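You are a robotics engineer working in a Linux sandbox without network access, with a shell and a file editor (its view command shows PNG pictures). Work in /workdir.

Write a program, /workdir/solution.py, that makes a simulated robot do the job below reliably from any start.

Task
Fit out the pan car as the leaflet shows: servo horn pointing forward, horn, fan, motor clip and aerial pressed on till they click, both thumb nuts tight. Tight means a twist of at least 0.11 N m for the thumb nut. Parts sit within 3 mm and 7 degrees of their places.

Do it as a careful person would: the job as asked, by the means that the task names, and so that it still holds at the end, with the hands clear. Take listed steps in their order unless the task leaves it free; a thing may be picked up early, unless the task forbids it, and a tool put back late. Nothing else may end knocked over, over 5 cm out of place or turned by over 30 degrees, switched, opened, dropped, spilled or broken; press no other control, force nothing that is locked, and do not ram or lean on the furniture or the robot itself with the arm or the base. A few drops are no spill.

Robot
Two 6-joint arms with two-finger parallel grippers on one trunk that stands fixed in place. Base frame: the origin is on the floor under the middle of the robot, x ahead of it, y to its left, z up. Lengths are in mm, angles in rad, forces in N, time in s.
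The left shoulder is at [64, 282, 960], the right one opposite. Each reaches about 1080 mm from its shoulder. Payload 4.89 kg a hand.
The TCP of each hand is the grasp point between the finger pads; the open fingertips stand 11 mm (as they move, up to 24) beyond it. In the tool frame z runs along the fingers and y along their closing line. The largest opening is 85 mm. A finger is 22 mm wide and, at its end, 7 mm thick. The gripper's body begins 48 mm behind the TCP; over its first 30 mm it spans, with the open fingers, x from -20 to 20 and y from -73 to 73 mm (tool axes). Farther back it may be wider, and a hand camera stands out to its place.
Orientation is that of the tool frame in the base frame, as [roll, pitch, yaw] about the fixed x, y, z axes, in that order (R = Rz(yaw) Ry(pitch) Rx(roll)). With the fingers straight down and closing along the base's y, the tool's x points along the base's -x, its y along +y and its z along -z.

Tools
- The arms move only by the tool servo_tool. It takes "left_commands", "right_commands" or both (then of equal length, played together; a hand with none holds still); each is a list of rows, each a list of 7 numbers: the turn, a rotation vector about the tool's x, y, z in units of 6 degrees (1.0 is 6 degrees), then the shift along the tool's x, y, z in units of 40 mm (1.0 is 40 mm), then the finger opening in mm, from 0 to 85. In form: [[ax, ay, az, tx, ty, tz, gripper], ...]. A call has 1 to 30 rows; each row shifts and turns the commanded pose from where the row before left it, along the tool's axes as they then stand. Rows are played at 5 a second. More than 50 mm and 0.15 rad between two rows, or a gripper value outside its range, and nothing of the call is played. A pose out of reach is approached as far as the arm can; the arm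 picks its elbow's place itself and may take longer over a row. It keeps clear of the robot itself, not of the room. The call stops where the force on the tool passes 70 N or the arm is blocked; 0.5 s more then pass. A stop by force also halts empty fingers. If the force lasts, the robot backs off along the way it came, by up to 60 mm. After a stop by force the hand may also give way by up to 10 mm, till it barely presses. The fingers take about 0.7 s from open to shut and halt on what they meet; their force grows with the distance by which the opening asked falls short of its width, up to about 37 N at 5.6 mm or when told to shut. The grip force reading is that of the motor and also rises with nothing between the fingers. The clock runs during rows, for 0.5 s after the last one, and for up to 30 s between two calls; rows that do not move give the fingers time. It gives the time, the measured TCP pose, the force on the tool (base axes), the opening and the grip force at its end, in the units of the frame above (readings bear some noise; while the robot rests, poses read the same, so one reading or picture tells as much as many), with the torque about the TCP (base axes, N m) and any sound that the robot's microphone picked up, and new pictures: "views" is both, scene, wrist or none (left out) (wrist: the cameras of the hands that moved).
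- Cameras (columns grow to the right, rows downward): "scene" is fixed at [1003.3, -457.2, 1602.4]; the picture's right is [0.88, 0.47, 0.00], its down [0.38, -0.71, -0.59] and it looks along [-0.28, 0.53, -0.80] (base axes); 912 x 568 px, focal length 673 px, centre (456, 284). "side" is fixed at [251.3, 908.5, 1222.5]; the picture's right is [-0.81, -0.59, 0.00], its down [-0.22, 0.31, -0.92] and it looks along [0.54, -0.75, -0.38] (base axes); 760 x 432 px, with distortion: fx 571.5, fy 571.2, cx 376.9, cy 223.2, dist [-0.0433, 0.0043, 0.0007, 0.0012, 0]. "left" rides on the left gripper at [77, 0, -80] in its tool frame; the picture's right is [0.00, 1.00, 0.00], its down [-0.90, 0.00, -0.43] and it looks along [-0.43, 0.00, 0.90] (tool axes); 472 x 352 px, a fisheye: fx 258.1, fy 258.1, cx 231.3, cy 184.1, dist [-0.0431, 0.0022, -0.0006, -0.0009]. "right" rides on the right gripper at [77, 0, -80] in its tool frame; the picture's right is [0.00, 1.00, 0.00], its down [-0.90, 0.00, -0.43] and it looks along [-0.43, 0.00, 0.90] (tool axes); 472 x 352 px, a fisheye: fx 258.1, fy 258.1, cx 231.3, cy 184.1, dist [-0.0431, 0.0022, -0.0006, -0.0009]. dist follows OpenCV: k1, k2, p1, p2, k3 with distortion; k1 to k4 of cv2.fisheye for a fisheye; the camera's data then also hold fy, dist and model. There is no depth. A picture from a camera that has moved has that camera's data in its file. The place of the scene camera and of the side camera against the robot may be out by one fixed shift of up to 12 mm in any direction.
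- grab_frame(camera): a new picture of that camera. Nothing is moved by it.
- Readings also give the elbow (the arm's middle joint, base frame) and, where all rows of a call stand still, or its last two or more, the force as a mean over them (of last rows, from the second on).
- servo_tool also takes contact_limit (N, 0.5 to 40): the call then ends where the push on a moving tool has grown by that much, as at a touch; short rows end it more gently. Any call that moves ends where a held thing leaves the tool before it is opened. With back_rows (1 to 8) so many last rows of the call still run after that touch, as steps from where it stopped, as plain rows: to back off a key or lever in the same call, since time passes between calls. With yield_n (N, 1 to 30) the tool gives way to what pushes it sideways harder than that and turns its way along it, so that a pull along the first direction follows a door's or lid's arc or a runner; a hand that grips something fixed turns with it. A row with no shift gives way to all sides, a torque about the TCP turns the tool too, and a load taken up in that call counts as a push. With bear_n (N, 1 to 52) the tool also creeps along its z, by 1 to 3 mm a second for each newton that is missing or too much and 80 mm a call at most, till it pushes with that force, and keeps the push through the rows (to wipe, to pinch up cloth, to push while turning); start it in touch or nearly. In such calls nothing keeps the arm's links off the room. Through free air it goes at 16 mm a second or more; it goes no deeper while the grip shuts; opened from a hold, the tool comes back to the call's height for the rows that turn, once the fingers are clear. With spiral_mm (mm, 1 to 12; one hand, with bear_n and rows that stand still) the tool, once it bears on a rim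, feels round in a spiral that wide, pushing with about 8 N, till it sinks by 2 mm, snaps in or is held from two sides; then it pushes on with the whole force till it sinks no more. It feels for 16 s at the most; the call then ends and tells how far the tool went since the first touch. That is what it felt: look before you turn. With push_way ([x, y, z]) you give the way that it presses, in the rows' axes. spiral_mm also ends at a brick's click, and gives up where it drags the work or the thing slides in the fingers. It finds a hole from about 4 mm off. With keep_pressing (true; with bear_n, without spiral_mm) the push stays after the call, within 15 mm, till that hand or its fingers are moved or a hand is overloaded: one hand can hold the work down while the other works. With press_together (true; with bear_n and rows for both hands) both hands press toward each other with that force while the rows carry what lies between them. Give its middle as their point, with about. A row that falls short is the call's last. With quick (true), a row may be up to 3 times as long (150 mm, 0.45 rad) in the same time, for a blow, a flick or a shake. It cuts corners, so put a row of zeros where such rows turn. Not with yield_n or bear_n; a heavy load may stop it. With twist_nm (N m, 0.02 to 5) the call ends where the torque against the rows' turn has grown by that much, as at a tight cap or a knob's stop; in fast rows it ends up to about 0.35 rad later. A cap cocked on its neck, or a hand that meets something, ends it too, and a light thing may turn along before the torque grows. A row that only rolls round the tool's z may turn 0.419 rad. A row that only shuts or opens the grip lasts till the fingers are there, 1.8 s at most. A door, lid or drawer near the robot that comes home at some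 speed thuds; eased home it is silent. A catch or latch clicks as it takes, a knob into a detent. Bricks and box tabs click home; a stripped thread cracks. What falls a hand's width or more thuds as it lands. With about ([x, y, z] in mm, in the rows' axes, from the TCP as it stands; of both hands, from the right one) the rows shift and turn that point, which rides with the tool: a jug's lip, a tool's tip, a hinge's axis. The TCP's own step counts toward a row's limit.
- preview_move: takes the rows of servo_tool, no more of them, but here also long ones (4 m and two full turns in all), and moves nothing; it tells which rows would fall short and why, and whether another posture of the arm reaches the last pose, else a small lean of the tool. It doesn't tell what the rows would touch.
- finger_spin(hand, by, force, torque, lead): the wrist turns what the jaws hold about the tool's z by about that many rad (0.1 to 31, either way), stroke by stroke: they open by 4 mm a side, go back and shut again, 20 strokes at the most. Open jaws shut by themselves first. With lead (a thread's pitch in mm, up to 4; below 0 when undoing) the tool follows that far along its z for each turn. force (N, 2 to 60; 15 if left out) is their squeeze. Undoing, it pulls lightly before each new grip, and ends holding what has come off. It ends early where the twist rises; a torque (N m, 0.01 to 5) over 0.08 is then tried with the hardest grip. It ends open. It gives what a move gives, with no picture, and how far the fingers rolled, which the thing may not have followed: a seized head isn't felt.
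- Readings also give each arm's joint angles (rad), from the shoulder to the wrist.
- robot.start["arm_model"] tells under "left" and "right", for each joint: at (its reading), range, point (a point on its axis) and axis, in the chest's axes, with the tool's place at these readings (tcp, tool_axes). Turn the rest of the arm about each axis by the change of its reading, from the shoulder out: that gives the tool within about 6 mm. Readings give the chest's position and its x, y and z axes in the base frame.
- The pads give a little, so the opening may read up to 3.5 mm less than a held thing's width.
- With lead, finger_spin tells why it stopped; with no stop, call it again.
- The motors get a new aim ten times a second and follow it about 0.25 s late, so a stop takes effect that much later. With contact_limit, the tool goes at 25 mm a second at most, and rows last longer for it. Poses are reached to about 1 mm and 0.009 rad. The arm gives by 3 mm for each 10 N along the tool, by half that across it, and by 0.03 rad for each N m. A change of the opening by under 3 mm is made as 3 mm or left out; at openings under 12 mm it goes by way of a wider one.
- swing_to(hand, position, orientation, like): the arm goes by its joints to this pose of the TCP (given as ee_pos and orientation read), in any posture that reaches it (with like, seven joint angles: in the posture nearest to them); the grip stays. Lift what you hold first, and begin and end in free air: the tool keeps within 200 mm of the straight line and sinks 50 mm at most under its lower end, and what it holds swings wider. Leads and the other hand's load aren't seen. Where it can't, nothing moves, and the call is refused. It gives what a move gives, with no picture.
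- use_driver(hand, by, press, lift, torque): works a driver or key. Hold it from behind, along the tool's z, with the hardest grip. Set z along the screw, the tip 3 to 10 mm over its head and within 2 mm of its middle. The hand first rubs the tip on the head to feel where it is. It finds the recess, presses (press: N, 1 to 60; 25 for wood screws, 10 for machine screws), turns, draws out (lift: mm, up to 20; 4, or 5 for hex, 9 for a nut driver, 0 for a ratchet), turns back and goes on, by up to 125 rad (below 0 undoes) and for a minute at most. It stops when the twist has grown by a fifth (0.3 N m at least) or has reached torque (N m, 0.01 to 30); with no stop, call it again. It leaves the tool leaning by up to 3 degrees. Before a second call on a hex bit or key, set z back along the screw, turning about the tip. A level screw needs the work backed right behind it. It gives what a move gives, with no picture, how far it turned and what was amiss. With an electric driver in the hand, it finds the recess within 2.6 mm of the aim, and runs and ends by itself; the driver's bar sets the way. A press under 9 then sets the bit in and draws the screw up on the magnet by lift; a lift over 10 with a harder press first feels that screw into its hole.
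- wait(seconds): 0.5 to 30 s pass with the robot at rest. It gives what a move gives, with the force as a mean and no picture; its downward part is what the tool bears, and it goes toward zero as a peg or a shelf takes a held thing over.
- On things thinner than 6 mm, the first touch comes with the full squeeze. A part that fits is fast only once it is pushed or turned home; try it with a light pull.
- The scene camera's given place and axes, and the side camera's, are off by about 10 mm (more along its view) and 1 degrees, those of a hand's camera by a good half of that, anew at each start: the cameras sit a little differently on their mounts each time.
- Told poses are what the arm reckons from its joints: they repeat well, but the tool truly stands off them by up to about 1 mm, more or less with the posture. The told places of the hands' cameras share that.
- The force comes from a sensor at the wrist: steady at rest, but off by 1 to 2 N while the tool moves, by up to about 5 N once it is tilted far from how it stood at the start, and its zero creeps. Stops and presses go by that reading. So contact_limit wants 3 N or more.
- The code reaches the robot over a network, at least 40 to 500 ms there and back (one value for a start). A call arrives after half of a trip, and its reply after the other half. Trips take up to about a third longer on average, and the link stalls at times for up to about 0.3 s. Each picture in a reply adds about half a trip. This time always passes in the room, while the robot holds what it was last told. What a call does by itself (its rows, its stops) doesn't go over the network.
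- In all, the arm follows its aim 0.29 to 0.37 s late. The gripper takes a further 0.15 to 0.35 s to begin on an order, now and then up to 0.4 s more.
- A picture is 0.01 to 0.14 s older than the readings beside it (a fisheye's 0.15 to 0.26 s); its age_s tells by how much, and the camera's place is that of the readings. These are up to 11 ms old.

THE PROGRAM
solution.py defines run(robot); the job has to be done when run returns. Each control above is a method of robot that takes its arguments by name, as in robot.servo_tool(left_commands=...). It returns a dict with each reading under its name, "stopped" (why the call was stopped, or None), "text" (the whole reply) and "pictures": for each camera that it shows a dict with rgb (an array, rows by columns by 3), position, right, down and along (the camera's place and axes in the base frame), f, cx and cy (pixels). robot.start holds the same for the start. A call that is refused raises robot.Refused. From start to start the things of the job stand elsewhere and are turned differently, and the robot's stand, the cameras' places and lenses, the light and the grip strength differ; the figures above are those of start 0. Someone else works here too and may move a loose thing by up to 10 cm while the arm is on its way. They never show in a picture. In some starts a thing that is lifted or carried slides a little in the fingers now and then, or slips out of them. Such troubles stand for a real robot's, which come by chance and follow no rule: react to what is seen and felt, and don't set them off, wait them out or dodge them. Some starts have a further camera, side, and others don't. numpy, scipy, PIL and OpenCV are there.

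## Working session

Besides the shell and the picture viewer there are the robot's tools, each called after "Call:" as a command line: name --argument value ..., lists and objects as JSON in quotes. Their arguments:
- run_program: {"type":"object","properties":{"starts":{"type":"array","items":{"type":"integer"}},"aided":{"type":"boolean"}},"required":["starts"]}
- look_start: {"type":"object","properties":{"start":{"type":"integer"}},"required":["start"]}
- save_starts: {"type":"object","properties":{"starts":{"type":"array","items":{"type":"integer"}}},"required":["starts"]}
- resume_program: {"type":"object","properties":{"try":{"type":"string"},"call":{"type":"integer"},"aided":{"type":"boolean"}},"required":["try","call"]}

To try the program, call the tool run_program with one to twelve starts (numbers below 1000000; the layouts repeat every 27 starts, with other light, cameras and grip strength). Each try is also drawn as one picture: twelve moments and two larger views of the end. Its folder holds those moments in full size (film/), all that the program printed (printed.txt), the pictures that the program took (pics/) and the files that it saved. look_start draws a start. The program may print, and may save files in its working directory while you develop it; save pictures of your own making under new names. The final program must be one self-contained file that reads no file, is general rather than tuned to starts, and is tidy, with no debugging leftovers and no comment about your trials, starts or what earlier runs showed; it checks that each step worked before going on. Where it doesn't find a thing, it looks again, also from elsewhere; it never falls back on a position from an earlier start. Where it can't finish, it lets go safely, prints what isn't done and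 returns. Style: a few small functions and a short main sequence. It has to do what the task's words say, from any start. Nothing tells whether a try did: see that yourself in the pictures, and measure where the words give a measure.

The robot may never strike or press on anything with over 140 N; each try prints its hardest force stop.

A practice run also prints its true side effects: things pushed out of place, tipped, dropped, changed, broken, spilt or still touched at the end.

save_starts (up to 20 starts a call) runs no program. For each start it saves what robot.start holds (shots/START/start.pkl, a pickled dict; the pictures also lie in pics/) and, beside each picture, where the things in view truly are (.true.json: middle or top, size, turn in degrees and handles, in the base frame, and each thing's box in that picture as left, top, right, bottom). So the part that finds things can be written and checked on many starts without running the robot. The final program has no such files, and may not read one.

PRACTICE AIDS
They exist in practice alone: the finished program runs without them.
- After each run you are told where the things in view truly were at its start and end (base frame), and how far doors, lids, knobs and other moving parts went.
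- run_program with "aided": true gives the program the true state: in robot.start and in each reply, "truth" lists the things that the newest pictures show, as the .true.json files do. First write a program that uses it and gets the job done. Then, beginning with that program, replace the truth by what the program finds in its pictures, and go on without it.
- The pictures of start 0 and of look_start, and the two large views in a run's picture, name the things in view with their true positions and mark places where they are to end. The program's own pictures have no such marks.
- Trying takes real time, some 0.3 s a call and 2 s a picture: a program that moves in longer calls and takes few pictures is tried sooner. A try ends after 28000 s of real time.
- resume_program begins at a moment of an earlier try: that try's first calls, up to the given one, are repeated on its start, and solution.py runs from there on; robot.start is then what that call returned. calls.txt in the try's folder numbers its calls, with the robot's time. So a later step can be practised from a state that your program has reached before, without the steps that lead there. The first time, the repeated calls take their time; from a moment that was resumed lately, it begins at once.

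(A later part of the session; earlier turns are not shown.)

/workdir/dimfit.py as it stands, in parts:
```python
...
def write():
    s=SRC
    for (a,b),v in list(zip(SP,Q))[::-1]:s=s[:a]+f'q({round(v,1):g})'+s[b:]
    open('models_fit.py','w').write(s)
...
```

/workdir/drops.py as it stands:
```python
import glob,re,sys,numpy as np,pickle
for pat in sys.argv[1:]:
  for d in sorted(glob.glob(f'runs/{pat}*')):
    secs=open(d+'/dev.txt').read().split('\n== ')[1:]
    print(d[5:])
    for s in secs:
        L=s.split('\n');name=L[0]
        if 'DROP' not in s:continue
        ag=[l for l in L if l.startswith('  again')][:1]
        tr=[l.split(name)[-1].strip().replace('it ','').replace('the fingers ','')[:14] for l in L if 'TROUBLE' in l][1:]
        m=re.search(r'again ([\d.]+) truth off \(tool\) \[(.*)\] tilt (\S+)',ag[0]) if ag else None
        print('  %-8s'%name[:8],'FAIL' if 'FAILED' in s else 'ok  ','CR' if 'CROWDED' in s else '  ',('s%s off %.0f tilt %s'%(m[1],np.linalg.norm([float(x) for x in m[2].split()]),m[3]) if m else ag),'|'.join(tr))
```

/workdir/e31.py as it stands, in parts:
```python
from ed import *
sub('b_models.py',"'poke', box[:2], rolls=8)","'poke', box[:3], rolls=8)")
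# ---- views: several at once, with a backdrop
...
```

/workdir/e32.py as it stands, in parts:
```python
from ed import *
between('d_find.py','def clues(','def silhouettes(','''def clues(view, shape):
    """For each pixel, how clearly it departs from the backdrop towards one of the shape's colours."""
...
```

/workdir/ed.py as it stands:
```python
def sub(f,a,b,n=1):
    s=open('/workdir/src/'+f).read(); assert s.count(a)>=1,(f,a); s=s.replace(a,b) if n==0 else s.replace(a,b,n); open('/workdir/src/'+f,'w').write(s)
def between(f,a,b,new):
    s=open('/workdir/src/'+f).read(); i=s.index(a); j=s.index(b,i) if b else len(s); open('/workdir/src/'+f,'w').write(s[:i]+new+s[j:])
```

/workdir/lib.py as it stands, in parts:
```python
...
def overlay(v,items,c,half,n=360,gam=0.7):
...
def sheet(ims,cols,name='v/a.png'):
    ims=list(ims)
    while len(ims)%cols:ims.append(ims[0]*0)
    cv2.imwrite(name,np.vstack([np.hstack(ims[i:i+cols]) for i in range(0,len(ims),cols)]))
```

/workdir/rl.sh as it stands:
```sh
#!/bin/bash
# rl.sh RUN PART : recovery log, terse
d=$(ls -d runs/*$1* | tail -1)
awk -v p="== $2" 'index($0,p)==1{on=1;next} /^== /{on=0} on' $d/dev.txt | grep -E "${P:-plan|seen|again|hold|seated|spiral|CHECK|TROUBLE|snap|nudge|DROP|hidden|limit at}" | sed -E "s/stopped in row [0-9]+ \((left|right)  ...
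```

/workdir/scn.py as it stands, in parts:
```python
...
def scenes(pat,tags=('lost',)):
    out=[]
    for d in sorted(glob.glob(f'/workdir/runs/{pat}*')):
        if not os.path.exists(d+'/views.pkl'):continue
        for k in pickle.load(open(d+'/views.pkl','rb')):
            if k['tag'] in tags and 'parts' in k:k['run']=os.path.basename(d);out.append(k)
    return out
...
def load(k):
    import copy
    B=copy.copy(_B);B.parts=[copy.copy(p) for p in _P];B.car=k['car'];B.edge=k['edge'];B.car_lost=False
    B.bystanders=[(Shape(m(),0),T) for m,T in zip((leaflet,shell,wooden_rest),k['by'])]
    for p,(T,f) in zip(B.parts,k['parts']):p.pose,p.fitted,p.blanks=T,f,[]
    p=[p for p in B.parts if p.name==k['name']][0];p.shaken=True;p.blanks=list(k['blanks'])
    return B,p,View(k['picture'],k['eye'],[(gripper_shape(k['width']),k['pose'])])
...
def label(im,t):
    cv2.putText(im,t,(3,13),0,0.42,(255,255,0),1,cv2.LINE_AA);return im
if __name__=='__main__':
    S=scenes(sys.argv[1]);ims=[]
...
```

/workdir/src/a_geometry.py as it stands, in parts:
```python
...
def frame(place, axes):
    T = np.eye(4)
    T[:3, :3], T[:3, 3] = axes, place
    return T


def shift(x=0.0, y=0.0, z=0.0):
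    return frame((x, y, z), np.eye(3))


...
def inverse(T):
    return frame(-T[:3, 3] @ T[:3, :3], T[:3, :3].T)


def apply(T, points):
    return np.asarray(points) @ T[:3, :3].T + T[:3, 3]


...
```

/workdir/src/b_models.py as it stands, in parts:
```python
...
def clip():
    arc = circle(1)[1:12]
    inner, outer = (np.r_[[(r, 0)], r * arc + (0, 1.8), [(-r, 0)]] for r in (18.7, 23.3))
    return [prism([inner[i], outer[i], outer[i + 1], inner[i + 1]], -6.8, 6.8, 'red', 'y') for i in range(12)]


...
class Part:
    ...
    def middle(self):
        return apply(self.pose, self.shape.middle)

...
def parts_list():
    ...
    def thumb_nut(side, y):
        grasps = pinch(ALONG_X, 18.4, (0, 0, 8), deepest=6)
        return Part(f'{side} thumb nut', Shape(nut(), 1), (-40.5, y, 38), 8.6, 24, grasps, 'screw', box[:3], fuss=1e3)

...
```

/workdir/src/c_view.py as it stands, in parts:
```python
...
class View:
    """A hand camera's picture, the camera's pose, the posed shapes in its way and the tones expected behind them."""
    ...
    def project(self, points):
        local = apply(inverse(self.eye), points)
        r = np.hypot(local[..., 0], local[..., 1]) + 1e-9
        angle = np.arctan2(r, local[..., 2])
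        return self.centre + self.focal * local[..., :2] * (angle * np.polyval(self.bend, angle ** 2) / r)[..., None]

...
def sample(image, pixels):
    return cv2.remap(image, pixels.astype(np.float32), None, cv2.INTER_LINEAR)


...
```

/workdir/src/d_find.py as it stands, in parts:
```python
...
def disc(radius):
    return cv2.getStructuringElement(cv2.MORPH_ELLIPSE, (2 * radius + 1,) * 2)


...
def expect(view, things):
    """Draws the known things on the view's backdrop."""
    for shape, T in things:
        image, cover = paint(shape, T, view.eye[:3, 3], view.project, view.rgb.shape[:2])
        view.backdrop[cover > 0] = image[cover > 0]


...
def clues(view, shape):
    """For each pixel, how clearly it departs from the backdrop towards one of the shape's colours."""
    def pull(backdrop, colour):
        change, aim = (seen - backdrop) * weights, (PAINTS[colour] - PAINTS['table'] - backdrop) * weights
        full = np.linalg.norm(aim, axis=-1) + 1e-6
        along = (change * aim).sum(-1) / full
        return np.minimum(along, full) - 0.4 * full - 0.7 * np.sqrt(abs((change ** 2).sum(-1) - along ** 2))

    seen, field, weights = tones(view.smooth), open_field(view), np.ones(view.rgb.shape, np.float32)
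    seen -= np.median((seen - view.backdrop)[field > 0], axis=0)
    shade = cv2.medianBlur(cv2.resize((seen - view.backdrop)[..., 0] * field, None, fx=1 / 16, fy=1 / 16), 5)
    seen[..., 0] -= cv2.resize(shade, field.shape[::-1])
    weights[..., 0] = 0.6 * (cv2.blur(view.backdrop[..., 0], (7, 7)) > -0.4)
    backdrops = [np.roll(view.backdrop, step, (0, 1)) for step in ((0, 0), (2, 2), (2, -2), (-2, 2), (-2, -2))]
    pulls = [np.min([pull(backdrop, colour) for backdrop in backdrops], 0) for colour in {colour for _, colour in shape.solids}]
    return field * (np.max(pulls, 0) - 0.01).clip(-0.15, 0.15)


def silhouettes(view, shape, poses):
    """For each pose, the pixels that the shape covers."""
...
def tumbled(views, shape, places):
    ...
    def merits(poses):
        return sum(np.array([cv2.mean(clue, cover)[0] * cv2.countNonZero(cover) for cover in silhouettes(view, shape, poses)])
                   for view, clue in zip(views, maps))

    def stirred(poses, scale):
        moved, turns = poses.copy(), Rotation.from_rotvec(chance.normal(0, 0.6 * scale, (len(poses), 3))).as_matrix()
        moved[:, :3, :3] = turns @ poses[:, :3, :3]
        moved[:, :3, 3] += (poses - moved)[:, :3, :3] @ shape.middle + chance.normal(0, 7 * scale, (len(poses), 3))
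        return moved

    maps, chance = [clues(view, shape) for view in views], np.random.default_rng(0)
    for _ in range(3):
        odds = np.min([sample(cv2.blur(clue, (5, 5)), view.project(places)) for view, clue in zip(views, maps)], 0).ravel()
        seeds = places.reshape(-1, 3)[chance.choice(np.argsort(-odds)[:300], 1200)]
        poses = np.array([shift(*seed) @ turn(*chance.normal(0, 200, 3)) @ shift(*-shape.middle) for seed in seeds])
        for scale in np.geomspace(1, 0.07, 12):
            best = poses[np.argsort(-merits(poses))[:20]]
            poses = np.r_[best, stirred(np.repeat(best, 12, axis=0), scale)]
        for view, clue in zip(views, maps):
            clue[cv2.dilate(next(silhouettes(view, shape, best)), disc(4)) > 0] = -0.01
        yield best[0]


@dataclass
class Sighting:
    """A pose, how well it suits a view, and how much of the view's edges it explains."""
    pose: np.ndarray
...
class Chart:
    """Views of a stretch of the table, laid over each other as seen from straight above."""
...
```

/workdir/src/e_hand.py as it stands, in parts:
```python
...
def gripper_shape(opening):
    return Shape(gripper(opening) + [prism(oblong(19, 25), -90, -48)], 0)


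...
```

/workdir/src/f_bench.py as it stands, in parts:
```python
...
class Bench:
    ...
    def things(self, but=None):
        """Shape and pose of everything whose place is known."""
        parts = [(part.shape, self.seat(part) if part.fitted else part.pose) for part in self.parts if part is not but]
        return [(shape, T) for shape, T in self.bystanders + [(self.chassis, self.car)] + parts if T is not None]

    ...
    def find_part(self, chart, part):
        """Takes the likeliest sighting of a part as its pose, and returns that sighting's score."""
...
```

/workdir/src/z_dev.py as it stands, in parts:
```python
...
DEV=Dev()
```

Call:
run_program --starts '[45,46,47]' --aided true

```text
start 45: the program ran to its end; ended at 2787 s after 918 calls; force stops 0; side effects: none; picture: runs/032_start45/film.png
truly, at the start (base frame, mm): pan car chassis middle [926.0, 160.0, 769.0], turned -96.0 degrees; steering servo middle [768.0, 331.0, 761.0], turned 4.0 degrees; radio receiver middle [757.0, 517.0, 748.0], turned 141.0 degrees; speed controller middle [730.0, 182.0, 752.0], turned 96.0 degrees; lap transponder middle [764.0, 23.0, 747.0], turned -99.0 degrees; short race battery middle [1005.0, -94.0, 752.0], turned -79.0 degrees; battery strap middle [937.0, -211.0, 745.0], turned -121.0 degrees; foam bumper middle [913.0, 401.0, 749.0], turned -100.0 degrees; bumper brace middle [745.0, 439.0, 744.0], turned 53.0 degrees; brushless motor middle [820.0, -194.0, 758.0], turned -139.0 degrees; servo horn middle [1074.0, 419.0, 745.0], turned 132.0 degrees; cooling fan middle [726.0, 258.0, 745.0], turned 56.0 degrees; motor clip middle [890.0, -114.0, 747.0], turned -100.0 degrees; aerial mast middle [807.0, 371.0, 782.0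], turned -74.0 degrees; thumb nut middle [759.0, -128.0, 746.0], turned 134.0 degrees; thumb nut middle [744.0, -207.0, 746.0], turned -78.0 degrees
truly, at the end (base frame, mm): pan car chassis middle [934.0, 162.0, 769.0], turned -99.0 degrees; steering servo middle [936.0, 234.0, 770.0], turned -99.0 degrees; radio receiver middle [791.0, 191.0, 758.0], turned -45.0 degrees; speed controller middle [1090.0, 172.0, 752.0], turned 91.0 degrees; lap transponder middle [952.0, 274.0, 767.0], turned 81.0 degrees; short race battery middle [928.0, 122.0, 762.0], turned -99.0 degrees; battery strap middle [929.0, 121.0, 780.0], turned -99.0 degrees; foam bumper middle [959.0, 321.0, 758.0], turned -99.0 degrees; bumper brace middle [958.0, 315.0, 771.0], turned 81.0 degrees; brushless motor middle [927.0, 53.0, 776.0], turned -106.0 degrees; servo horn middle [911.0, 300.0, 751.0], turned -25.0 degrees; cooling fan middle [726.0, 258.0, 745.0], turned 56.0 degrees; motor clip middle [899.0, 57.0, 781.0], turned 82.0 degrees; aerial mast middle [970.0, 186.0, 759.0], turned -115.0 degrees; thumb nut middle [759.0, -128.0, 746.0], turned 134.0 degrees; thumb nut middle [879.0, 131.0, 787.0], turned -89.0 degrees
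FAILED horn no grasp reaches it
FAILED speed controller the speed controller could not be fitted
FAILED receiver it is not where it was
FAILED left thumb nut the fingers did not shut on it
FAILED right thumb nut there is no room to bring the car within reach
FAILED aerial it is not where it was

start 46: the program ran to its end; ended at 2544 s after 762 calls; force stops 0; side effects: pc nut1 on the floor; picture: runs/032_start46/film.png
truly, at the start (base frame, mm): pan car chassis middle [909.0, 185.0, 769.0], turned -83.0 degrees; steering servo middle [819.0, 420.0, 761.0], turned 86.0 degrees; radio receiver middle [716.0, 343.0, 748.0], turned -175.0 degrees; speed controller middle [738.0, 198.0, 752.0], turned -75.0 degrees; lap transponder middle [698.0, 290.0, 747.0], turned -12.0 degrees; short race battery middle [971.0, -61.0, 752.0], turned 90.0 degrees; battery strap middle [1009.0, -232.0, 745.0], turned -77.0 degrees; foam bumper middle [838.0, 549.0, 749.0], turned -175.0 degrees; bumper brace middle [1017.0, 439.0, 744.0], turned 160.0 degrees; brushless motor middle [748.0, -123.0, 758.0], turned -61.0 degrees; servo horn middle [703.0, 518.0, 745.0], turned 40.0 degrees; cooling fan middle [765.0, 470.0, 745.0], turned 129.0 degrees; motor clip middle [730.0, 100.0, 747.0], turned -60.0 degrees; aerial mast middle [895.0, 421.0, 782.0], turned -72.0 degrees; thumb nut middle [744.0, 32.0, 746.0], turned 6.0 degrees; thumb nut middle [839.0, -29.0, 746.0], turned -143.0 degrees
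truly, at the end (base frame, mm): pan car chassis middle [909.0, 198.0, 769.0], turned -86.0 degrees; steering servo middle [744.0, 276.0, 761.0], turned 180.0 degrees; radio receiver middle [870.0, 219.0, 757.0], turned 94.0 degrees; speed controller middle [942.0, 224.0, 761.0], turned -86.0 degrees; lap transponder middle [902.0, 313.0, 767.0], turned 94.0 degrees; short race battery middle [911.0, 158.0, 762.0], turned 94.0 degrees; battery strap middle [912.0, 158.0, 779.0], turned -86.0 degrees; foam bumper middle [899.0, 360.0, 758.0], turned -87.0 degrees; bumper brace middle [900.0, 353.0, 771.0], turned -86.0 degrees; brushless motor middle [923.0, 90.0, 769.0], turned -86.0 degrees; servo horn middle [703.0, 518.0, 745.0], turned 40.0 degrees; cooling fan middle [904.0, 289.0, 764.0], turned -77.0 degrees; motor clip middle [898.0, 89.0, 780.0], turned 94.0 degrees; aerial mast middle [896.0, 207.0, 768.0], turned 72.0 degrees; thumb nut middle [744.0, 32.0, 746.0], turned 6.0 degrees; thumb nut middle [403.0, 231.0, 10.0], turned 139.0 degrees
FAILED servo the car is not where it was
FAILED fan the fingers met something
FAILED left thumb nut no grasp reaches it
FAILED right thumb nut there is no room to bring the car within reach
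FAILED aerial the fingers did not shut on it

start 47: the program ran to its end; ended at 1674 s after 651 calls; force stops 0; side effects: pc rest was pushed out of place; picture: runs/032_start47/film.png
truly, at the start (base frame, mm): pan car chassis middle [845.0, 216.0, 769.0], turned -90.0 degrees; steering servo middle [699.0, 464.0, 761.0], turned -176.0 degrees; radio receiver middle [792.0, 567.0, 748.0], turned -176.0 degrees; speed controller middle [670.0, 131.0, 752.0], turned -16.0 degrees; lap transponder middle [697.0, 58.0, 747.0], turned 88.0 degrees; short race battery middle [992.0, -115.0, 752.0], turned 2.0 degrees; battery strap middle [857.0, -171.0, 745.0], turned -37.0 degrees; foam bumper middle [914.0, 484.0, 749.0], turned -88.0 degrees; bumper brace middle [779.0, 427.0, 744.0], turned -90.0 degrees; brushless motor middle [903.0, -94.0, 758.0], turned -65.0 degrees; servo horn middle [797.0, 622.0, 745.0], turned -108.0 degrees; cooling fan middle [870.0, -23.0, 745.0], turned 130.0 degrees; motor clip middle [739.0, -98.0, 747.0], turned 74.0 degrees; aerial mast middle [859.0, 531.0, 782.0], turned -105.0 degrees; thumb nut middle [949.0, 6.0, 746.0], turned -179.0 degrees; thumb nut middle [718.0, -18.0, 746.0], turned 129.0 degrees
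truly, at the end (base frame, mm): pan car chassis middle [848.0, 227.0, 769.0], turned -91.0 degrees; steering servo middle [839.0, 299.0, 770.0], turned -91.0 degrees; radio receiver middle [811.0, 252.0, 757.0], turned 89.0 degrees; speed controller middle [883.0, 250.0, 761.0], turned -91.0 degrees; lap transponder middle [850.0, 342.0, 767.0], turned -91.0 degrees; short race battery middle [847.0, 186.0, 761.0], turned -91.0 degrees; battery strap middle [848.0, 186.0, 779.0], turned -91.0 degrees; foam bumper middle [851.0, 389.0, 758.0], turned -90.0 degrees; bumper brace middle [850.0, 382.0, 771.0], turned -91.0 degrees; brushless motor middle [852.0, 119.0, 769.0], turned -91.0 degrees; servo horn middle [917.0, 283.0, 746.0], turned 94.0 degrees; cooling fan middle [780.0, 17.0, 745.0], turned -101.0 degrees; motor clip middle [828.0, 119.0, 780.0], turned 87.0 degrees; aerial mast middle [845.0, 251.0, 794.0], turned 163.0 degrees; thumb nut middle [922.0, 140.0, 746.0], turned 121.0 degrees; thumb nut middle [788.0, 188.0, 789.0], turned 171.0 degrees
FAILED horn no grasp reaches it
FAILED fan the fan could not be fitted
FAILED right thumb nut no grasp reaches it
```

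```bash
cd /workdir && export OMP_NUM_THREADS=1 && python3 drops.py 032 2>&1 | cut -c1-170
```

```text
032_start45
  transpon ok      s0.48 off 3 tilt 90/90 did not shut o
  servo    ok   CR s0.13 off 146 tilt 37/0 did not shut o
  horn     FAIL    s0.35 off 8 tilt 90/38 no grasp reach|no grasp reach|no grasp reach|no grasp reach|no grasp reach
  speed co FAIL    s0.52 off 1 tilt 0/0 
  receiver FAIL    ['  again 0.54 '] did not shut o|is not where w|is not where w|is not where w|is not where w
  motor    ok      [] 
  motor cl ok   CR s0.66 off 1 tilt 0/0 does not click|does not click|did not shut o|does not click
  battery  ok      s0.56 off 1 tilt 0/0 
  strap    ok   CR s0.5 off 3 tilt 180/171 
  left thu FAIL CR ['  again 0.55 '] does not show |does not show |does not show |no grasp reach|did not shut o
  foam bum ok      s0.61 off 1 tilt 180/0 
  brace    ok      [] 
  aerial   FAIL CR s0.15 off 144 tilt 86/0 is not where w|no grasp reach|did not shut o|is not where w|is not where w
032_start46
  transpon ok      s0.63 off 0 tilt 0/0 
  servo    FAIL CR s0.33 off 7 tilt 80/83 is not where w|did not shut o|did not shut o|did not shut o|the car is not
  speed co ok   CR s0.44 off 3 tilt 0/179 is not where w|is not where w
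  receiver ok   CR s0.45 off 4 tilt 26/179 
  fan      FAIL CR s0.28 off 84 tilt 90/74 no grasp reach|no grasp reach|is not where w|met something|met something
  motor    ok   CR s0.56 off 1 tilt 59/0 
  motor cl ok      s0.61 off 1 tilt 0/0 
  battery  ok      s0.61 off 1 tilt 0/0 
  strap    ok      s0.64 off 1 tilt 0/0 
  left thu FAIL    s0.35 off 4 tilt 90/0 slipped from t|does not show |no grasp reach|no grasp reach|no grasp reach
  foam bum ok      ['  again 0.57 '] 
  brace    ok      [] 
  aerial   FAIL CR s0.24 off 52 tilt 95/0 slipped from t|slipped from t|did not shut o|did not shut o|did not shut o
032_start47
  transpon ok      s0.6 off 2 tilt 0/0 did not shut o
  servo    ok      s0.49 off 1 tilt 90/89 
  horn     FAIL    s0.52 off 4 tilt 90/120 no grasp reach|no grasp reach|no grasp reach|no grasp reach|no grasp reach
  speed co ok      s0.49 off 0 tilt 0/0 
  receiver ok   CR s0.47 off 5 tilt 17/179 
  fan      FAIL CR s0.42 off 65 tilt 174/116 no grasp reach|is not where w
  motor    ok   CR s0.54 off 1 tilt 110/0 
  motor cl ok      s0.62 off 0 tilt 90/90 
  battery  ok      [] 
  strap    ok   CR s0.51 off 1 tilt 7/9 
  left thu ok      s0.55 off 1 tilt 0/0 
  right th FAIL    s0.58 off 1 tilt 0/0 no grasp reach|no grasp reach|no grasp reach|no grasp reach|no grasp reach
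  foam bum ok   CR s0.42 off 6 tilt 175/0 
  brace    ok      [] 
  aerial   ok   CR s0.54 off 6 tilt 65/60 
```

```bash
cd /workdir && export OMP_NUM_THREADS=1 && cat >> scn.py <<'EOF'
def pair(k):
    B,p,v=load(k);return B,p,[v]+[View(m['picture'],m['eye'],[(gripper_shape(85),m['pose'])]) for m in k.get('more',[])]
EOF
python3 - <<'EOF'
s=open('/workdir/scn.py').read()
i=s.index("if __name__");j=s.index("def pair(k)")
open('/workdir/scn.py','w').write(s[:i]+s[j:]+'''def distinct(pat):
    """one scene per distinct true pose that is in view"""
    seen,out=set(),[]
    for k in scenes(pat):
        t=k['truth']
        if not t or 'more' not in k:continue
        key=(k['run'],k['name'],tuple(np.round(np.array(t['centre'])/8)),round(t.get('tilt',0)/20))
        if key in seen or np.abs(np.array(t['centre'][:2])-k['place']).max()>120:continue
        seen.add(key);out.append(k)
    return out
def tag(k):
    t=k['truth'];return f"{k['run'][-2:]} {k['name'].replace('thumb ','').replace('motor c','c')[:6]} #{k['call']} z{t['foot_top_z'][0]-740:.0f} t{t.get('tilt',0)}"
''')
EOF
cat > t32.py <<'EOF'
from scn import *
from multiprocessing import Pool
DEV.log=lambda *a:None
def job(k):
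    B,p,vs=pair(k);c=np.array(k['truth']['centre'],float);p.blanks=[]
    for v in vs:expect(v,B.things(but=p))
    t=time.time();s=B.find_part(Chart(vs,k['place']-150,k['place']+150,1.6),p)
    w=apply(p.pose,p.shape.corners);off=min(np.linalg.norm(p.middle()-c),np.linalg.norm((w.min(0)+w.max(0))/2-c));tl=np.degrees(np.arccos(np.clip(p.pose[2,2],-1,1)))
    h=25+np.ptp(p.shape.corners)/2
    ims=[overlay(v,[(p.shape,p.pose)],c,h,150,0.6) for v in vs];label(im:=np.hstack(ims),tag(k)+f" s{s:.2f} o{off:.0f} t{tl:.0f}")
    return tag(k),s,off,tl,k['truth'].get('tilt',0),im,time.time()-t
if __name__=='__main__':
    S=distinct(sys.argv[1])
    if len(sys.argv)>2 and sys.argv[2]=='hard':S=[k for k in S if k['truth']['foot_top_z'][0]>741.5 and 'motor'!=k['name'] or k['truth'].get('tilt',0)%90>8 and k['truth'].get('tilt',0)%90<82 and k['name']!='motor']
    elif len(sys.argv)>2:S=[k for k in S if any(a in tag(k) for a in sys.argv[2:])]
    with Pool(2) as P:R=P.map(job,S)
    bad=[r for r in R if r[2]>3.5 or r[1]<0.38 or (abs(r[3]-r[4])>15 and not any(n in r[0] for n in('motor','foam','brace')))]
    print(len(R),'bad',len(bad),'far',sum(r[2]>8 for r in R),'mean time',np.mean([r[-1] for r in R]).round(1))
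    sheet([r[5] for r in (bad if os.environ.get('ALL') is None else R)][:40],5)
EOF
timeout 560 python3 t32.py 032
```

```text
75 bad 20 far 8 mean time 7.1
```

View /workdir/v/a.png

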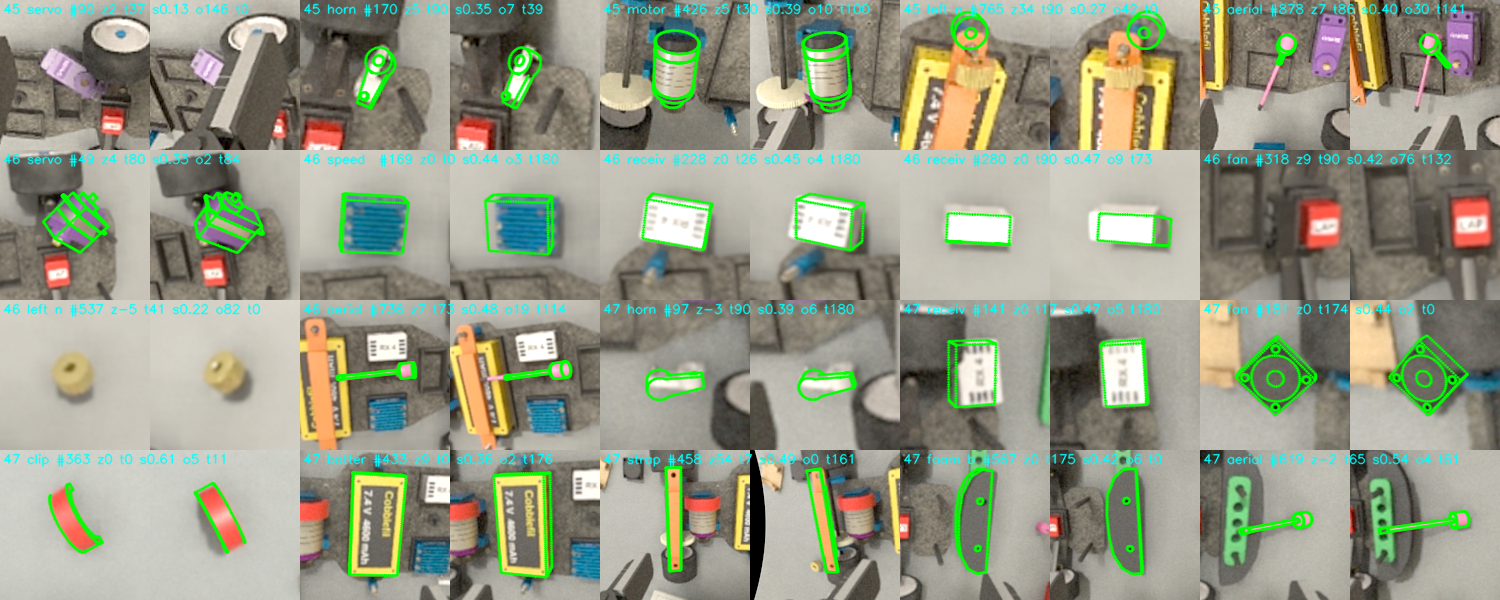

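```bash
cd /workdir && W=135 ./rl.sh 032_start45 "speed controller" | head -24; echo; W=135 ./rl.sh 032_start45 receiver | head -20; echo;  W=135 ./rl.sh 032_start47 fan | head -24
```

```text
 plan 0.5 left tilts 10.0 9.9 w 37.8 c [0 0 12.] to [967 183 749.] 0
 seen 0.5 [0.8 -1.1 0 0 0 -0.65] tr [-1 -0.4 -0.1] tilt 0/0
 hold 0.3 tr [-0.5 -0.1 -0.2] tilt 0/0
 DROP 10 14
 TROUBLE it slipped from the fingers
 CHECK 0.1 [0.9 -5.7 -0.2 1.0 -0.5 6.28] 
 again 0.5 tr [-0.2 -0.4 -0.3] tilt 0/0
 again 0.5 tr [-0.5 0.4 -0.3] tilt 0/0
 plan 9.4 left tilts 40.0 40.0 w 31.6 c [0 0 12.] to [787 149 740.] 0
 seen 0.5 [-0.4 -0.7 0 0 0 2.8 ] tr [-0.2 -0.2 -0.6] tilt 0/0
 plan 3.3 left tilts 40.0 40.0 w 31.6 c [0 0 12.] to [787 149 740.] 0
 seen 0.5 [0.0 0.5 0 0 0 -30.36] tr [-0.1 -0.9 -0.5] tilt 0/0
 plan 9.3 left tilts 40.0 40.0 w 31.6 c [0 0 12.] to [787 149 740.] 0
 seen 0.5 [0.3 -0.2 0 0 0 -0.35] tr [0 -0.5 -0.4] tilt 0/0
 plan 3.3 left tilts 40.0 40.0 w 31.6 c [0 0 12.] to [787 149 740.] 0
 seen 0.5 [-0.2 -0.0 0 0 0 -30.31] tr [-0.1 -0.4 -0.5] tilt 0/0
 plan 9.3 left tilts 40.0 40.0 w 31.6 c [0 0 12.] to [787 149 740.] 0
 seen 0.5 [0.1 -0.3 0 0 0 1.03] tr [-0.2 0 -0.5] tilt 0/0
 plan 3.3 left tilts 40.0 40.0 w 31.6 c [0 0 12.] to [787 149 740.] 0
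 seen 0.5 [-0.0 0.4 0 0 0 -31 ] tr [-0.2 -0.5 -0.5] tilt 0/0
 plan 9.3 left tilts 40.0 40.0 w 31.6 c [0 0 12.] to [787 149 740.] 0
 seen 0.5 [0.3 -0.1 0 0 0 0.49] tr [0 -0.1 -0.4] tilt 0/0
 plan 3.3 left tilts 40.0 40.0 w 31.6 c [0 0 12.] to [787 149 740.] 0
 seen 0.5 [0.4 -0.6 0 0 0 -29.84] tr [-0.1 -0.3 -0.4] tilt 0/0

 plan 0.2 left tilts 0.0 0.0 w 35.6 c [0 0 11] to [897 193 749.] 0
 seen 0.6 [-0.0 0.0 0 0 0 0.27] tr [0.2 0.4 -0.1] tilt 0/0
 hold 0.6 tr [-0.3 -0.3 -0.1] tilt 0/0
 DROP 9 19
 hold 0.1 
 seated [0 0 -2.78]
 CHECK 0.2 [1.5 -3.6 -0.4 -0.0 0.3 -1.13] 
 TROUBLE it does not show in its seat
 CHECK 0.1 [0.1 -4.0 -0.3 -0.7 0.2 0.73] 
 again 0.5 
 again 0.5 
 plan AWK 8.6 left tilts 43.3 15.0 w 16.0 c [-2 8 8.] to [797 197 752.] 90
 seen 0.3 [0.1 1.0 1.2 0 3.2 -2.81] 
 TROUBLE the fingers did not shut on it
 again 0.5 tr [-1 0.1 -0.2] tilt 180/179
 plan AWK 9.4 left tilts 45.0 45.0 w 24.0 c [-4 0 4.] to [785 197 758.] 90
 seen 0.6 [0.4 -0.1 0 0 0 -0.41] tr [-0.5 0 0.3] tilt 180/179
 hold 0.5 tr [0.4 0 -0.5] tilt 180/179
 again 0.5 tr [-0.9 0.4 -0.3] tilt 90/89
 plan 3.6 left tilts 30.0 60.0 w 23.6 c [0 0 11] to [786 147 740.] 0

 plan 0.6 left tilts 10.0 9.9 w 30 c [0 0 6] to [880 241 769.] 0
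 seen 0.4 [-0.1 -0.6 0 0 0 3.61] tr [0.4 -0.9 -0.1] tilt 0/0
 hold 0.2 tr [0.3 -0.8 -0.1] tilt 0/0
 DROP 8 16
 TROUBLE it slipped from the fingers
 again 0.4 tr [-14.2 -61 -15.8] tilt 174/116
 TROUBLE no grasp reaches it
 again 0.4 tr [1.3 -0.5 -1.9] tilt 174/0
 plan CROWDED 14.7 left tilts 10.0 10.0 w 30 c [0 0 6] to [717 149 740.] 0
 seen 0.3 [-0.6 0.3 0 0 0 2.06] tr [0.1 -0.4 -2 ] tilt 174/0
 TROUBLE it is not where it was
 again 0.3 tr [-1.2 -1.1 2.1] tilt 174/3
 plan CROWDED 8.2 left tilts 19.9 20.0 w 30 c [0 0 6] to [705 36 740.] 0
 seen 0.3 [1.0 1.0 0.0 -0.0 0.0 -0.91] tr [-1.6 -0.5 1.7] tilt 174/3
 plan 1.6 left tilts 19.9 19.8 w 30 c [0 0 6] to [880 241 769.] 0
 seen 0.4 [-0.3 -0.1 0 0.1 -1.6 27.18] tr [-2.1 -0.4 1.6] tilt 174/3
 plan CROWDED 8.3 left tilts 19.9 20.0 w 30 c [0 0 6] to [705 36 740.] 0
 seen 0.4 [0.1 0.3 0.0 0.0 -0.1 2.9 ] tr [-2.2 -0.6 1.5] tilt 174/3
 plan 1.6 left tilts 19.9 19.8 w 30 c [0 0 6] to [880 241 769.] 0
 seen 0.4 [0.5 -0.2 -0.0 0.2 -1.8 29.54] tr [-1.8 -0.4 1.7] tilt 174/3
 plan CROWDED 8.0 left tilts 19.9 20.0 w 30 c [0 0 6] to [705 36 740.] 0
 seen 0.4 [-0.1 -0.2 -0.0 0 0.0 -0.58] tr [-1.8 -0.2 1.6] tilt 174/3
 plan 1.6 left tilts 19.9 19.9 w 30 c [0 0 6] to [880 241 769.] 0
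 seen 0.3 [2.0 0.3 0.0 0.1 -1.2 20.37] tr [0.1 0.5 2.3] tilt 174/3
```

```bash
cd /workdir && export OMP_NUM_THREADS=1 && cat > t33.py <<'EOF'
from scn import *
S=scenes(sys.argv[1]);ims=[]
for a in sys.argv[2:]:
    st,name,*i=a.split(':');ks=[k for k in S if k['run'].endswith('start'+st) and k['name'].startswith(name) and k['truth']];k=ks[int(i[0]) if i else -1]
    B,p,vs=pair(k);c=np.array(k['truth']['centre'],float)
    ims.append(label(np.hstack([overlay(v,[(p.shape,p.pose),(B.chassis,B.car)][:1+j],c,60,250,0.6) for j,v in enumerate(vs)]),tag(k)+f" {c} car {apply(inverse(B.car),c).round()}"))
sheet(ims,3)
EOF
python3 t33.py 032 45:horn 47:horn 46:left 47:right 45:left 46:servo; for a in "45 horn" "46 left thumb nut" "46 servo"; do W=130 ./rl.sh 032_start${a%% *} "${a#* }" | tail -n +5 | head -16; echo; done
```

```text
 seen 0.6 [0 0.2 0 0 0 -0.68] tr [0 0.1 -0.4] tilt 0/0
 hold 0.5 tr [0.6 0.4 -0.4] tilt 0/0
 DROP 11 20
 TROUBLE it slipped from the fingers
 again 0.3 tr [-2.2 1.5 7.6] tilt 90/38
 again 0.2 tr [139.8 231.8 81.6] tilt 90/96
 CHECK 0.2 [-0.6 0.8 0.7 1.2 4.1 10.02] loose
 again 0.3 tr [-3.3 1.4 5.6] tilt 90/20
 TROUBLE no grasp reaches it
 CHECK 0.1 [-1.1 0.2 -0.0 0.9 0.4 9.07] loose
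 again 0.2 tr [88.8 8.4 -1.6] tilt 90/179
 again 0.0 tr [30.5 62.5 -6.7] tilt 90/0
 TROUBLE no grasp reaches it
 again 0.1 tr [91.4 11.8 -1.5] tilt 90/179
 again 0.1 tr [98.1 7.9 -0.9] tilt 90/179
 CHECK 0.2 [-0.3 0.6 0.8 2.7 3.4 11.68] loose

 plan 1.5 right tilts 10.0 10.0 w 18.4 c [0 0 8] to [776 -150 740.] 0
 seen 0.3 [2.9 -1.6 0 0 0 -0.25] tr [0 3.1 -3.6] tilt 90/0
 hold 0.2 tr [1.4 0.9 -2.8] tilt 90/0
 plan 0.1 left tilts 0.0 0.2 w 18.4 c [0 0 8] to [852 157 784.] 0
 seen 0.3 [2.5 -0.9 0 0 0 -3.3 ] tr [2.9 1.4 -2.5] tilt 90/0
 hold 0.1 tr [2.3 0.3 -2.5] tilt 90/0
 DROP 10 16
 TROUBLE it slipped from the fingers
 CHECK 0.1 [4.5 -4.4 0.9 1.1 0.5 1.2 ] loose
 again 0.2 tr [72.5 -46.5 3.8] tilt 41/0
 again 0.2 tr [70 -51.1 3.6] tilt 41/0
 again 0.2 tr [71.7 -48.8 3.8] tilt 41/0
 plan 0.1 left tilts 0.0 0.0 w 18.4 c [0 0 8] to [853 158 784.] 0
 seen 0.3 [3.1 -0.7 0 0 0 0.53] tr [-0.1 2.6 -2.5] tilt 41/0
 hold 0.2 tr [1.8 0.5 -2.5] tilt 46/0
 hold 0.2 tr [1.9 0.8 -3.1] tilt 46/0

 TROUBLE it slipped from the fingers
 again 0.3 tr [-3.8 -5.4 -1.9] tilt 80/83
 again 0.1 tr [92.8 341.6 -2.7] tilt 80/0
 plan CROWDED 2.2 left tilts 9.8 10.0 w 19.6 c [0 12 24] to [745 277 740.] 0
 seen 0.0 [-2.1 2.1 0.0 -0.0 0.0 -16.3 ] tr [2 15.9 -10.1] tilt 80/0
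 TROUBLE it is not where it was
 again 0.5 tr [-0.3 -0.5 -0.8] tilt 80/79
 plan CROWDED 4.1 left tilts 52.4 50.0 w 19.6 c [0 -12 24] to [792 388 740.] 0
 seen 0.5 [-0.2 0.3 0.3 -0.2 -0.2 0.06] tr [0.4 0 -1 ] tilt 80/79
 TROUBLE the fingers did not shut on it
 again 0.5 tr [0.9 -0.2 -0.7] tilt 79/79
 plan CROWDED 4.1 left tilts 52.4 50.0 w 19.6 c [0 -12 24] to [792 388 740.] 0
 seen 0.5 [-0.2 0.0 -0.7 0.1 0.1 -0.03] tr [0.4 0.1 -1 ] tilt 79/79
 TROUBLE the fingers did not shut on it
 again 0.5 tr [0.4 0.6 -0.7] tilt 79/79
 plan CROWDED 4.3 left tilts 52.4 50.0 w 19.6 c [0 -12 24] to [792 388 740.] 0
Traceback (most recent call last):
  File "/workdir/t33.py", line 4, in <module>
    st,name,*i=a.split(':');ks=[k for k in S if k['run'].endswith('start'+st) and k['name'].startswith(name) and k['truth']];k=ks[int(i[0]) if i else -1]
                                                                                                                               ~~^^^^^^^^^^^^^^^^^^^^^^^^
IndexError: list index out of range
```

View /workdir/v/a.png

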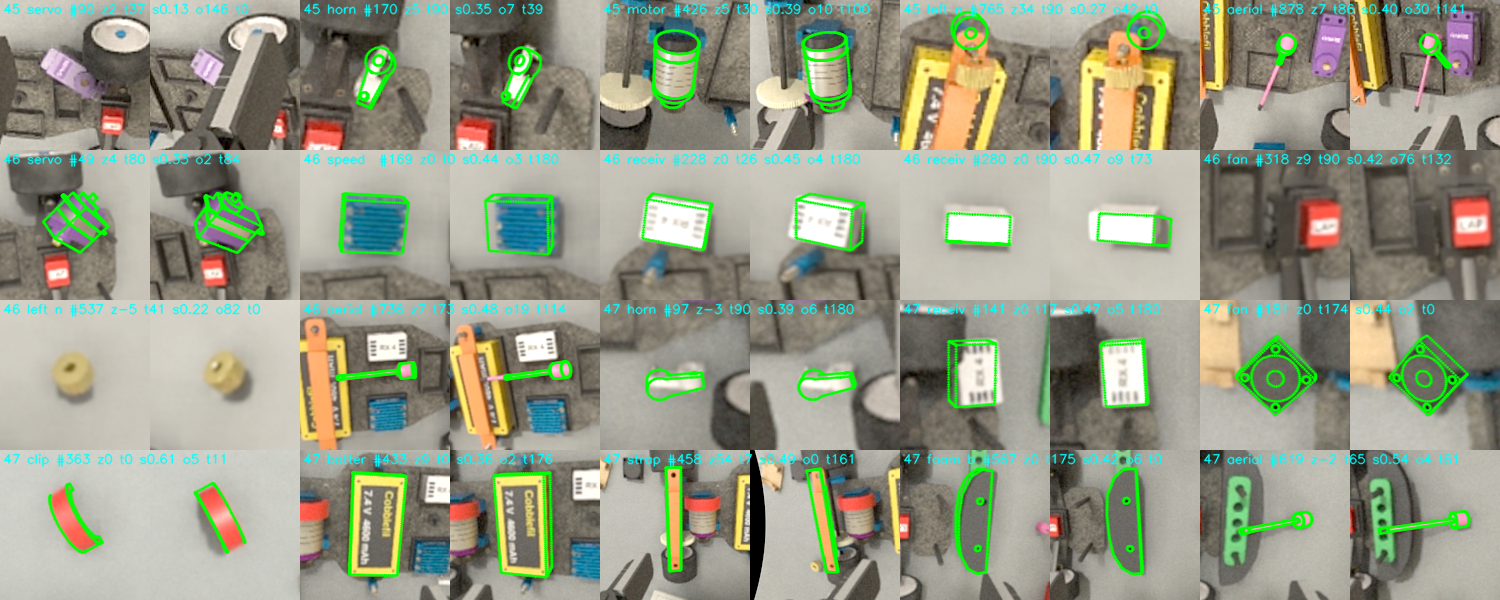

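```bash
cd /workdir && export OMP_NUM_THREADS=1 && sed -i 's/;k=ks\[int(i\[0\]) if i else -1\]/\n    if not ks:print("none",a);continue\n    k=ks[int(i[0]) if i else -1]/' t33.py && python3 t33.py 032 45:horn 47:horn 46:left 47:right 45:left 46:servo 45:receiver; for d in runs/032_start*; do grep -B1 "did not shut" $d/dev.txt | grep '#' | sed -E 's/.* w /w /' | cut -c1-8 | tr '\n' ' '; echo; done; python3 - <<'EOF'
import glob,re,collections
D=collections.defaultdict(list)
for d in glob.glob('/workdir/runs/02[678]_start*'):
    name=None
    for l in open(d+'/dev.txt'):
        if l.startswith('== '):name=l[3:].strip().replace('left ','').replace('right ','')
        if l.startswith('  seen'):D[name].append(float(l.split()[1]))
for n,v in D.items():print(n,len(v),sorted(v)[:5],sorted(v)[len(v)//2])
EOF
```

```text
none 47:right
w 22.0   w 0.0   w 0.0   w 0.0   w 0.0   w 0.0   
w 25.5   w 24.4   w 30.4   w 0.0   w 0.0   w 0.0   
w 0.0   
transponder 21 [0.65, 0.65, 0.66, 0.67, 0.67] 0.71
servo 25 [0.34, 0.34, 0.38, 0.39, 0.4] 0.5
horn 28 [0.44, 0.44, 0.46, 0.55, 0.56] 0.62
speed controller 29 [0.39, 0.4, 0.44, 0.44, 0.44] 0.49
receiver 20 [0.52, 0.55, 0.56, 0.58, 0.59] 0.64
fan 21 [0.46, 0.47, 0.49, 0.49, 0.5] 0.53
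motor 29 [0.51, 0.52, 0.54, 0.54, 0.58] 0.6
motor clip 49 [0.51, 0.57, 0.58, 0.6, 0.61] 0.7
battery 30 [0.47, 0.55, 0.57, 0.58, 0.61] 0.65
strap 31 [0.53, 0.59, 0.62, 0.63, 0.63] 0.65
thumb nut 65 [0.25, 0.29, 0.39, 0.45, 0.58] 0.66
foam bumper 24 [0.12, 0.37, 0.42, 0.42, 0.45] 0.5
brace 24 [0.49, 0.62, 0.63, 0.63, 0.64] 0.67
aerial 19 [0.48, 0.57, 0.58, 0.58, 0.59] 0.61
```

View /workdir/v/a.png

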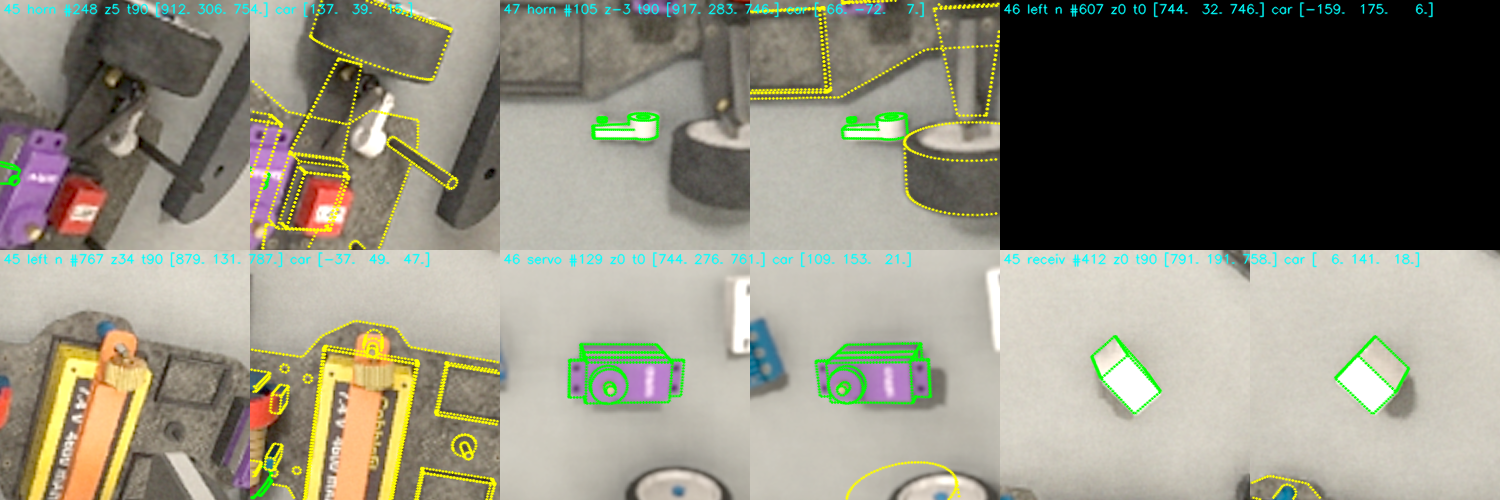

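```bash
cd /workdir && export OMP_NUM_THREADS=1 && cat > e33.py <<'EOF'
from ed import *
between('d_find.py','    def stirred(','def settle_marker',None) if 0 else None
between('d_find.py','    def stirred(','@dataclass','''    def stirred(poses, scale):
        moved, (swings, steps) = poses.copy(), scale * chance.normal(size=(2, len(poses), 3)) * chance.exponential(size=(2, len(poses), 1))
        moved[:, :3, :3] = Rotation.from_rotvec(0.6 * swings).as_matrix() @ poses[:, :3, :3]
        pivots = chance.choice(shape.corners, (len(poses), 2)).mean(1)
        moved[:, :3, 3] += ((poses - moved)[:, :3, :3] @ pivots[..., None])[..., 0] + 5 * steps
        return moved

    maps, chance = [clues(view, shape) for view in views], np.random.default_rng(0)
    for _ in range(3):
        odds = np.min([sample(cv2.blur(clue, (9, 9)), view.project(places)) for view, clue in zip(views, maps)], 0).ravel()
        seeds = places.reshape(-1, 3)[chance.choice(np.argsort(-odds)[:100], 1500)]
        poses = np.array([frame(seed, R) @ shift(*-chance.choice(shape.corners, 4).mean(0))
                          for seed, R in zip(seeds, Rotation.from_quat(chance.normal(size=(1500, 4))).as_matrix())])
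        for scale in np.geomspace(1.2, 0.1, 14):
            best = poses[np.argsort(-merits(poses))[:20]]
            poses = np.r_[best, stirred(np.repeat(best, 15, axis=0), scale)]
        for view, clue in zip(views, maps):
            clue[cv2.dilate(next(silhouettes(view, shape, best)), disc(4)) > 0] = -0.01
        yield best[0]


''')
sub('d_find.py','.clip(-0.15, 0.15)','.clip(-0.08, 0.15)')
sub('b_models.py',"'screw', box[:3], fuss=1e3)","'screw', box[:3] + ((39, 0),), fuss=1e3)")
EOF
sed -i '/settle_marker/d' e33.py; python3 e33.py; timeout 560 python3 t32.py 032
```

```text
75 bad 16 far 5 mean time 7.8
```

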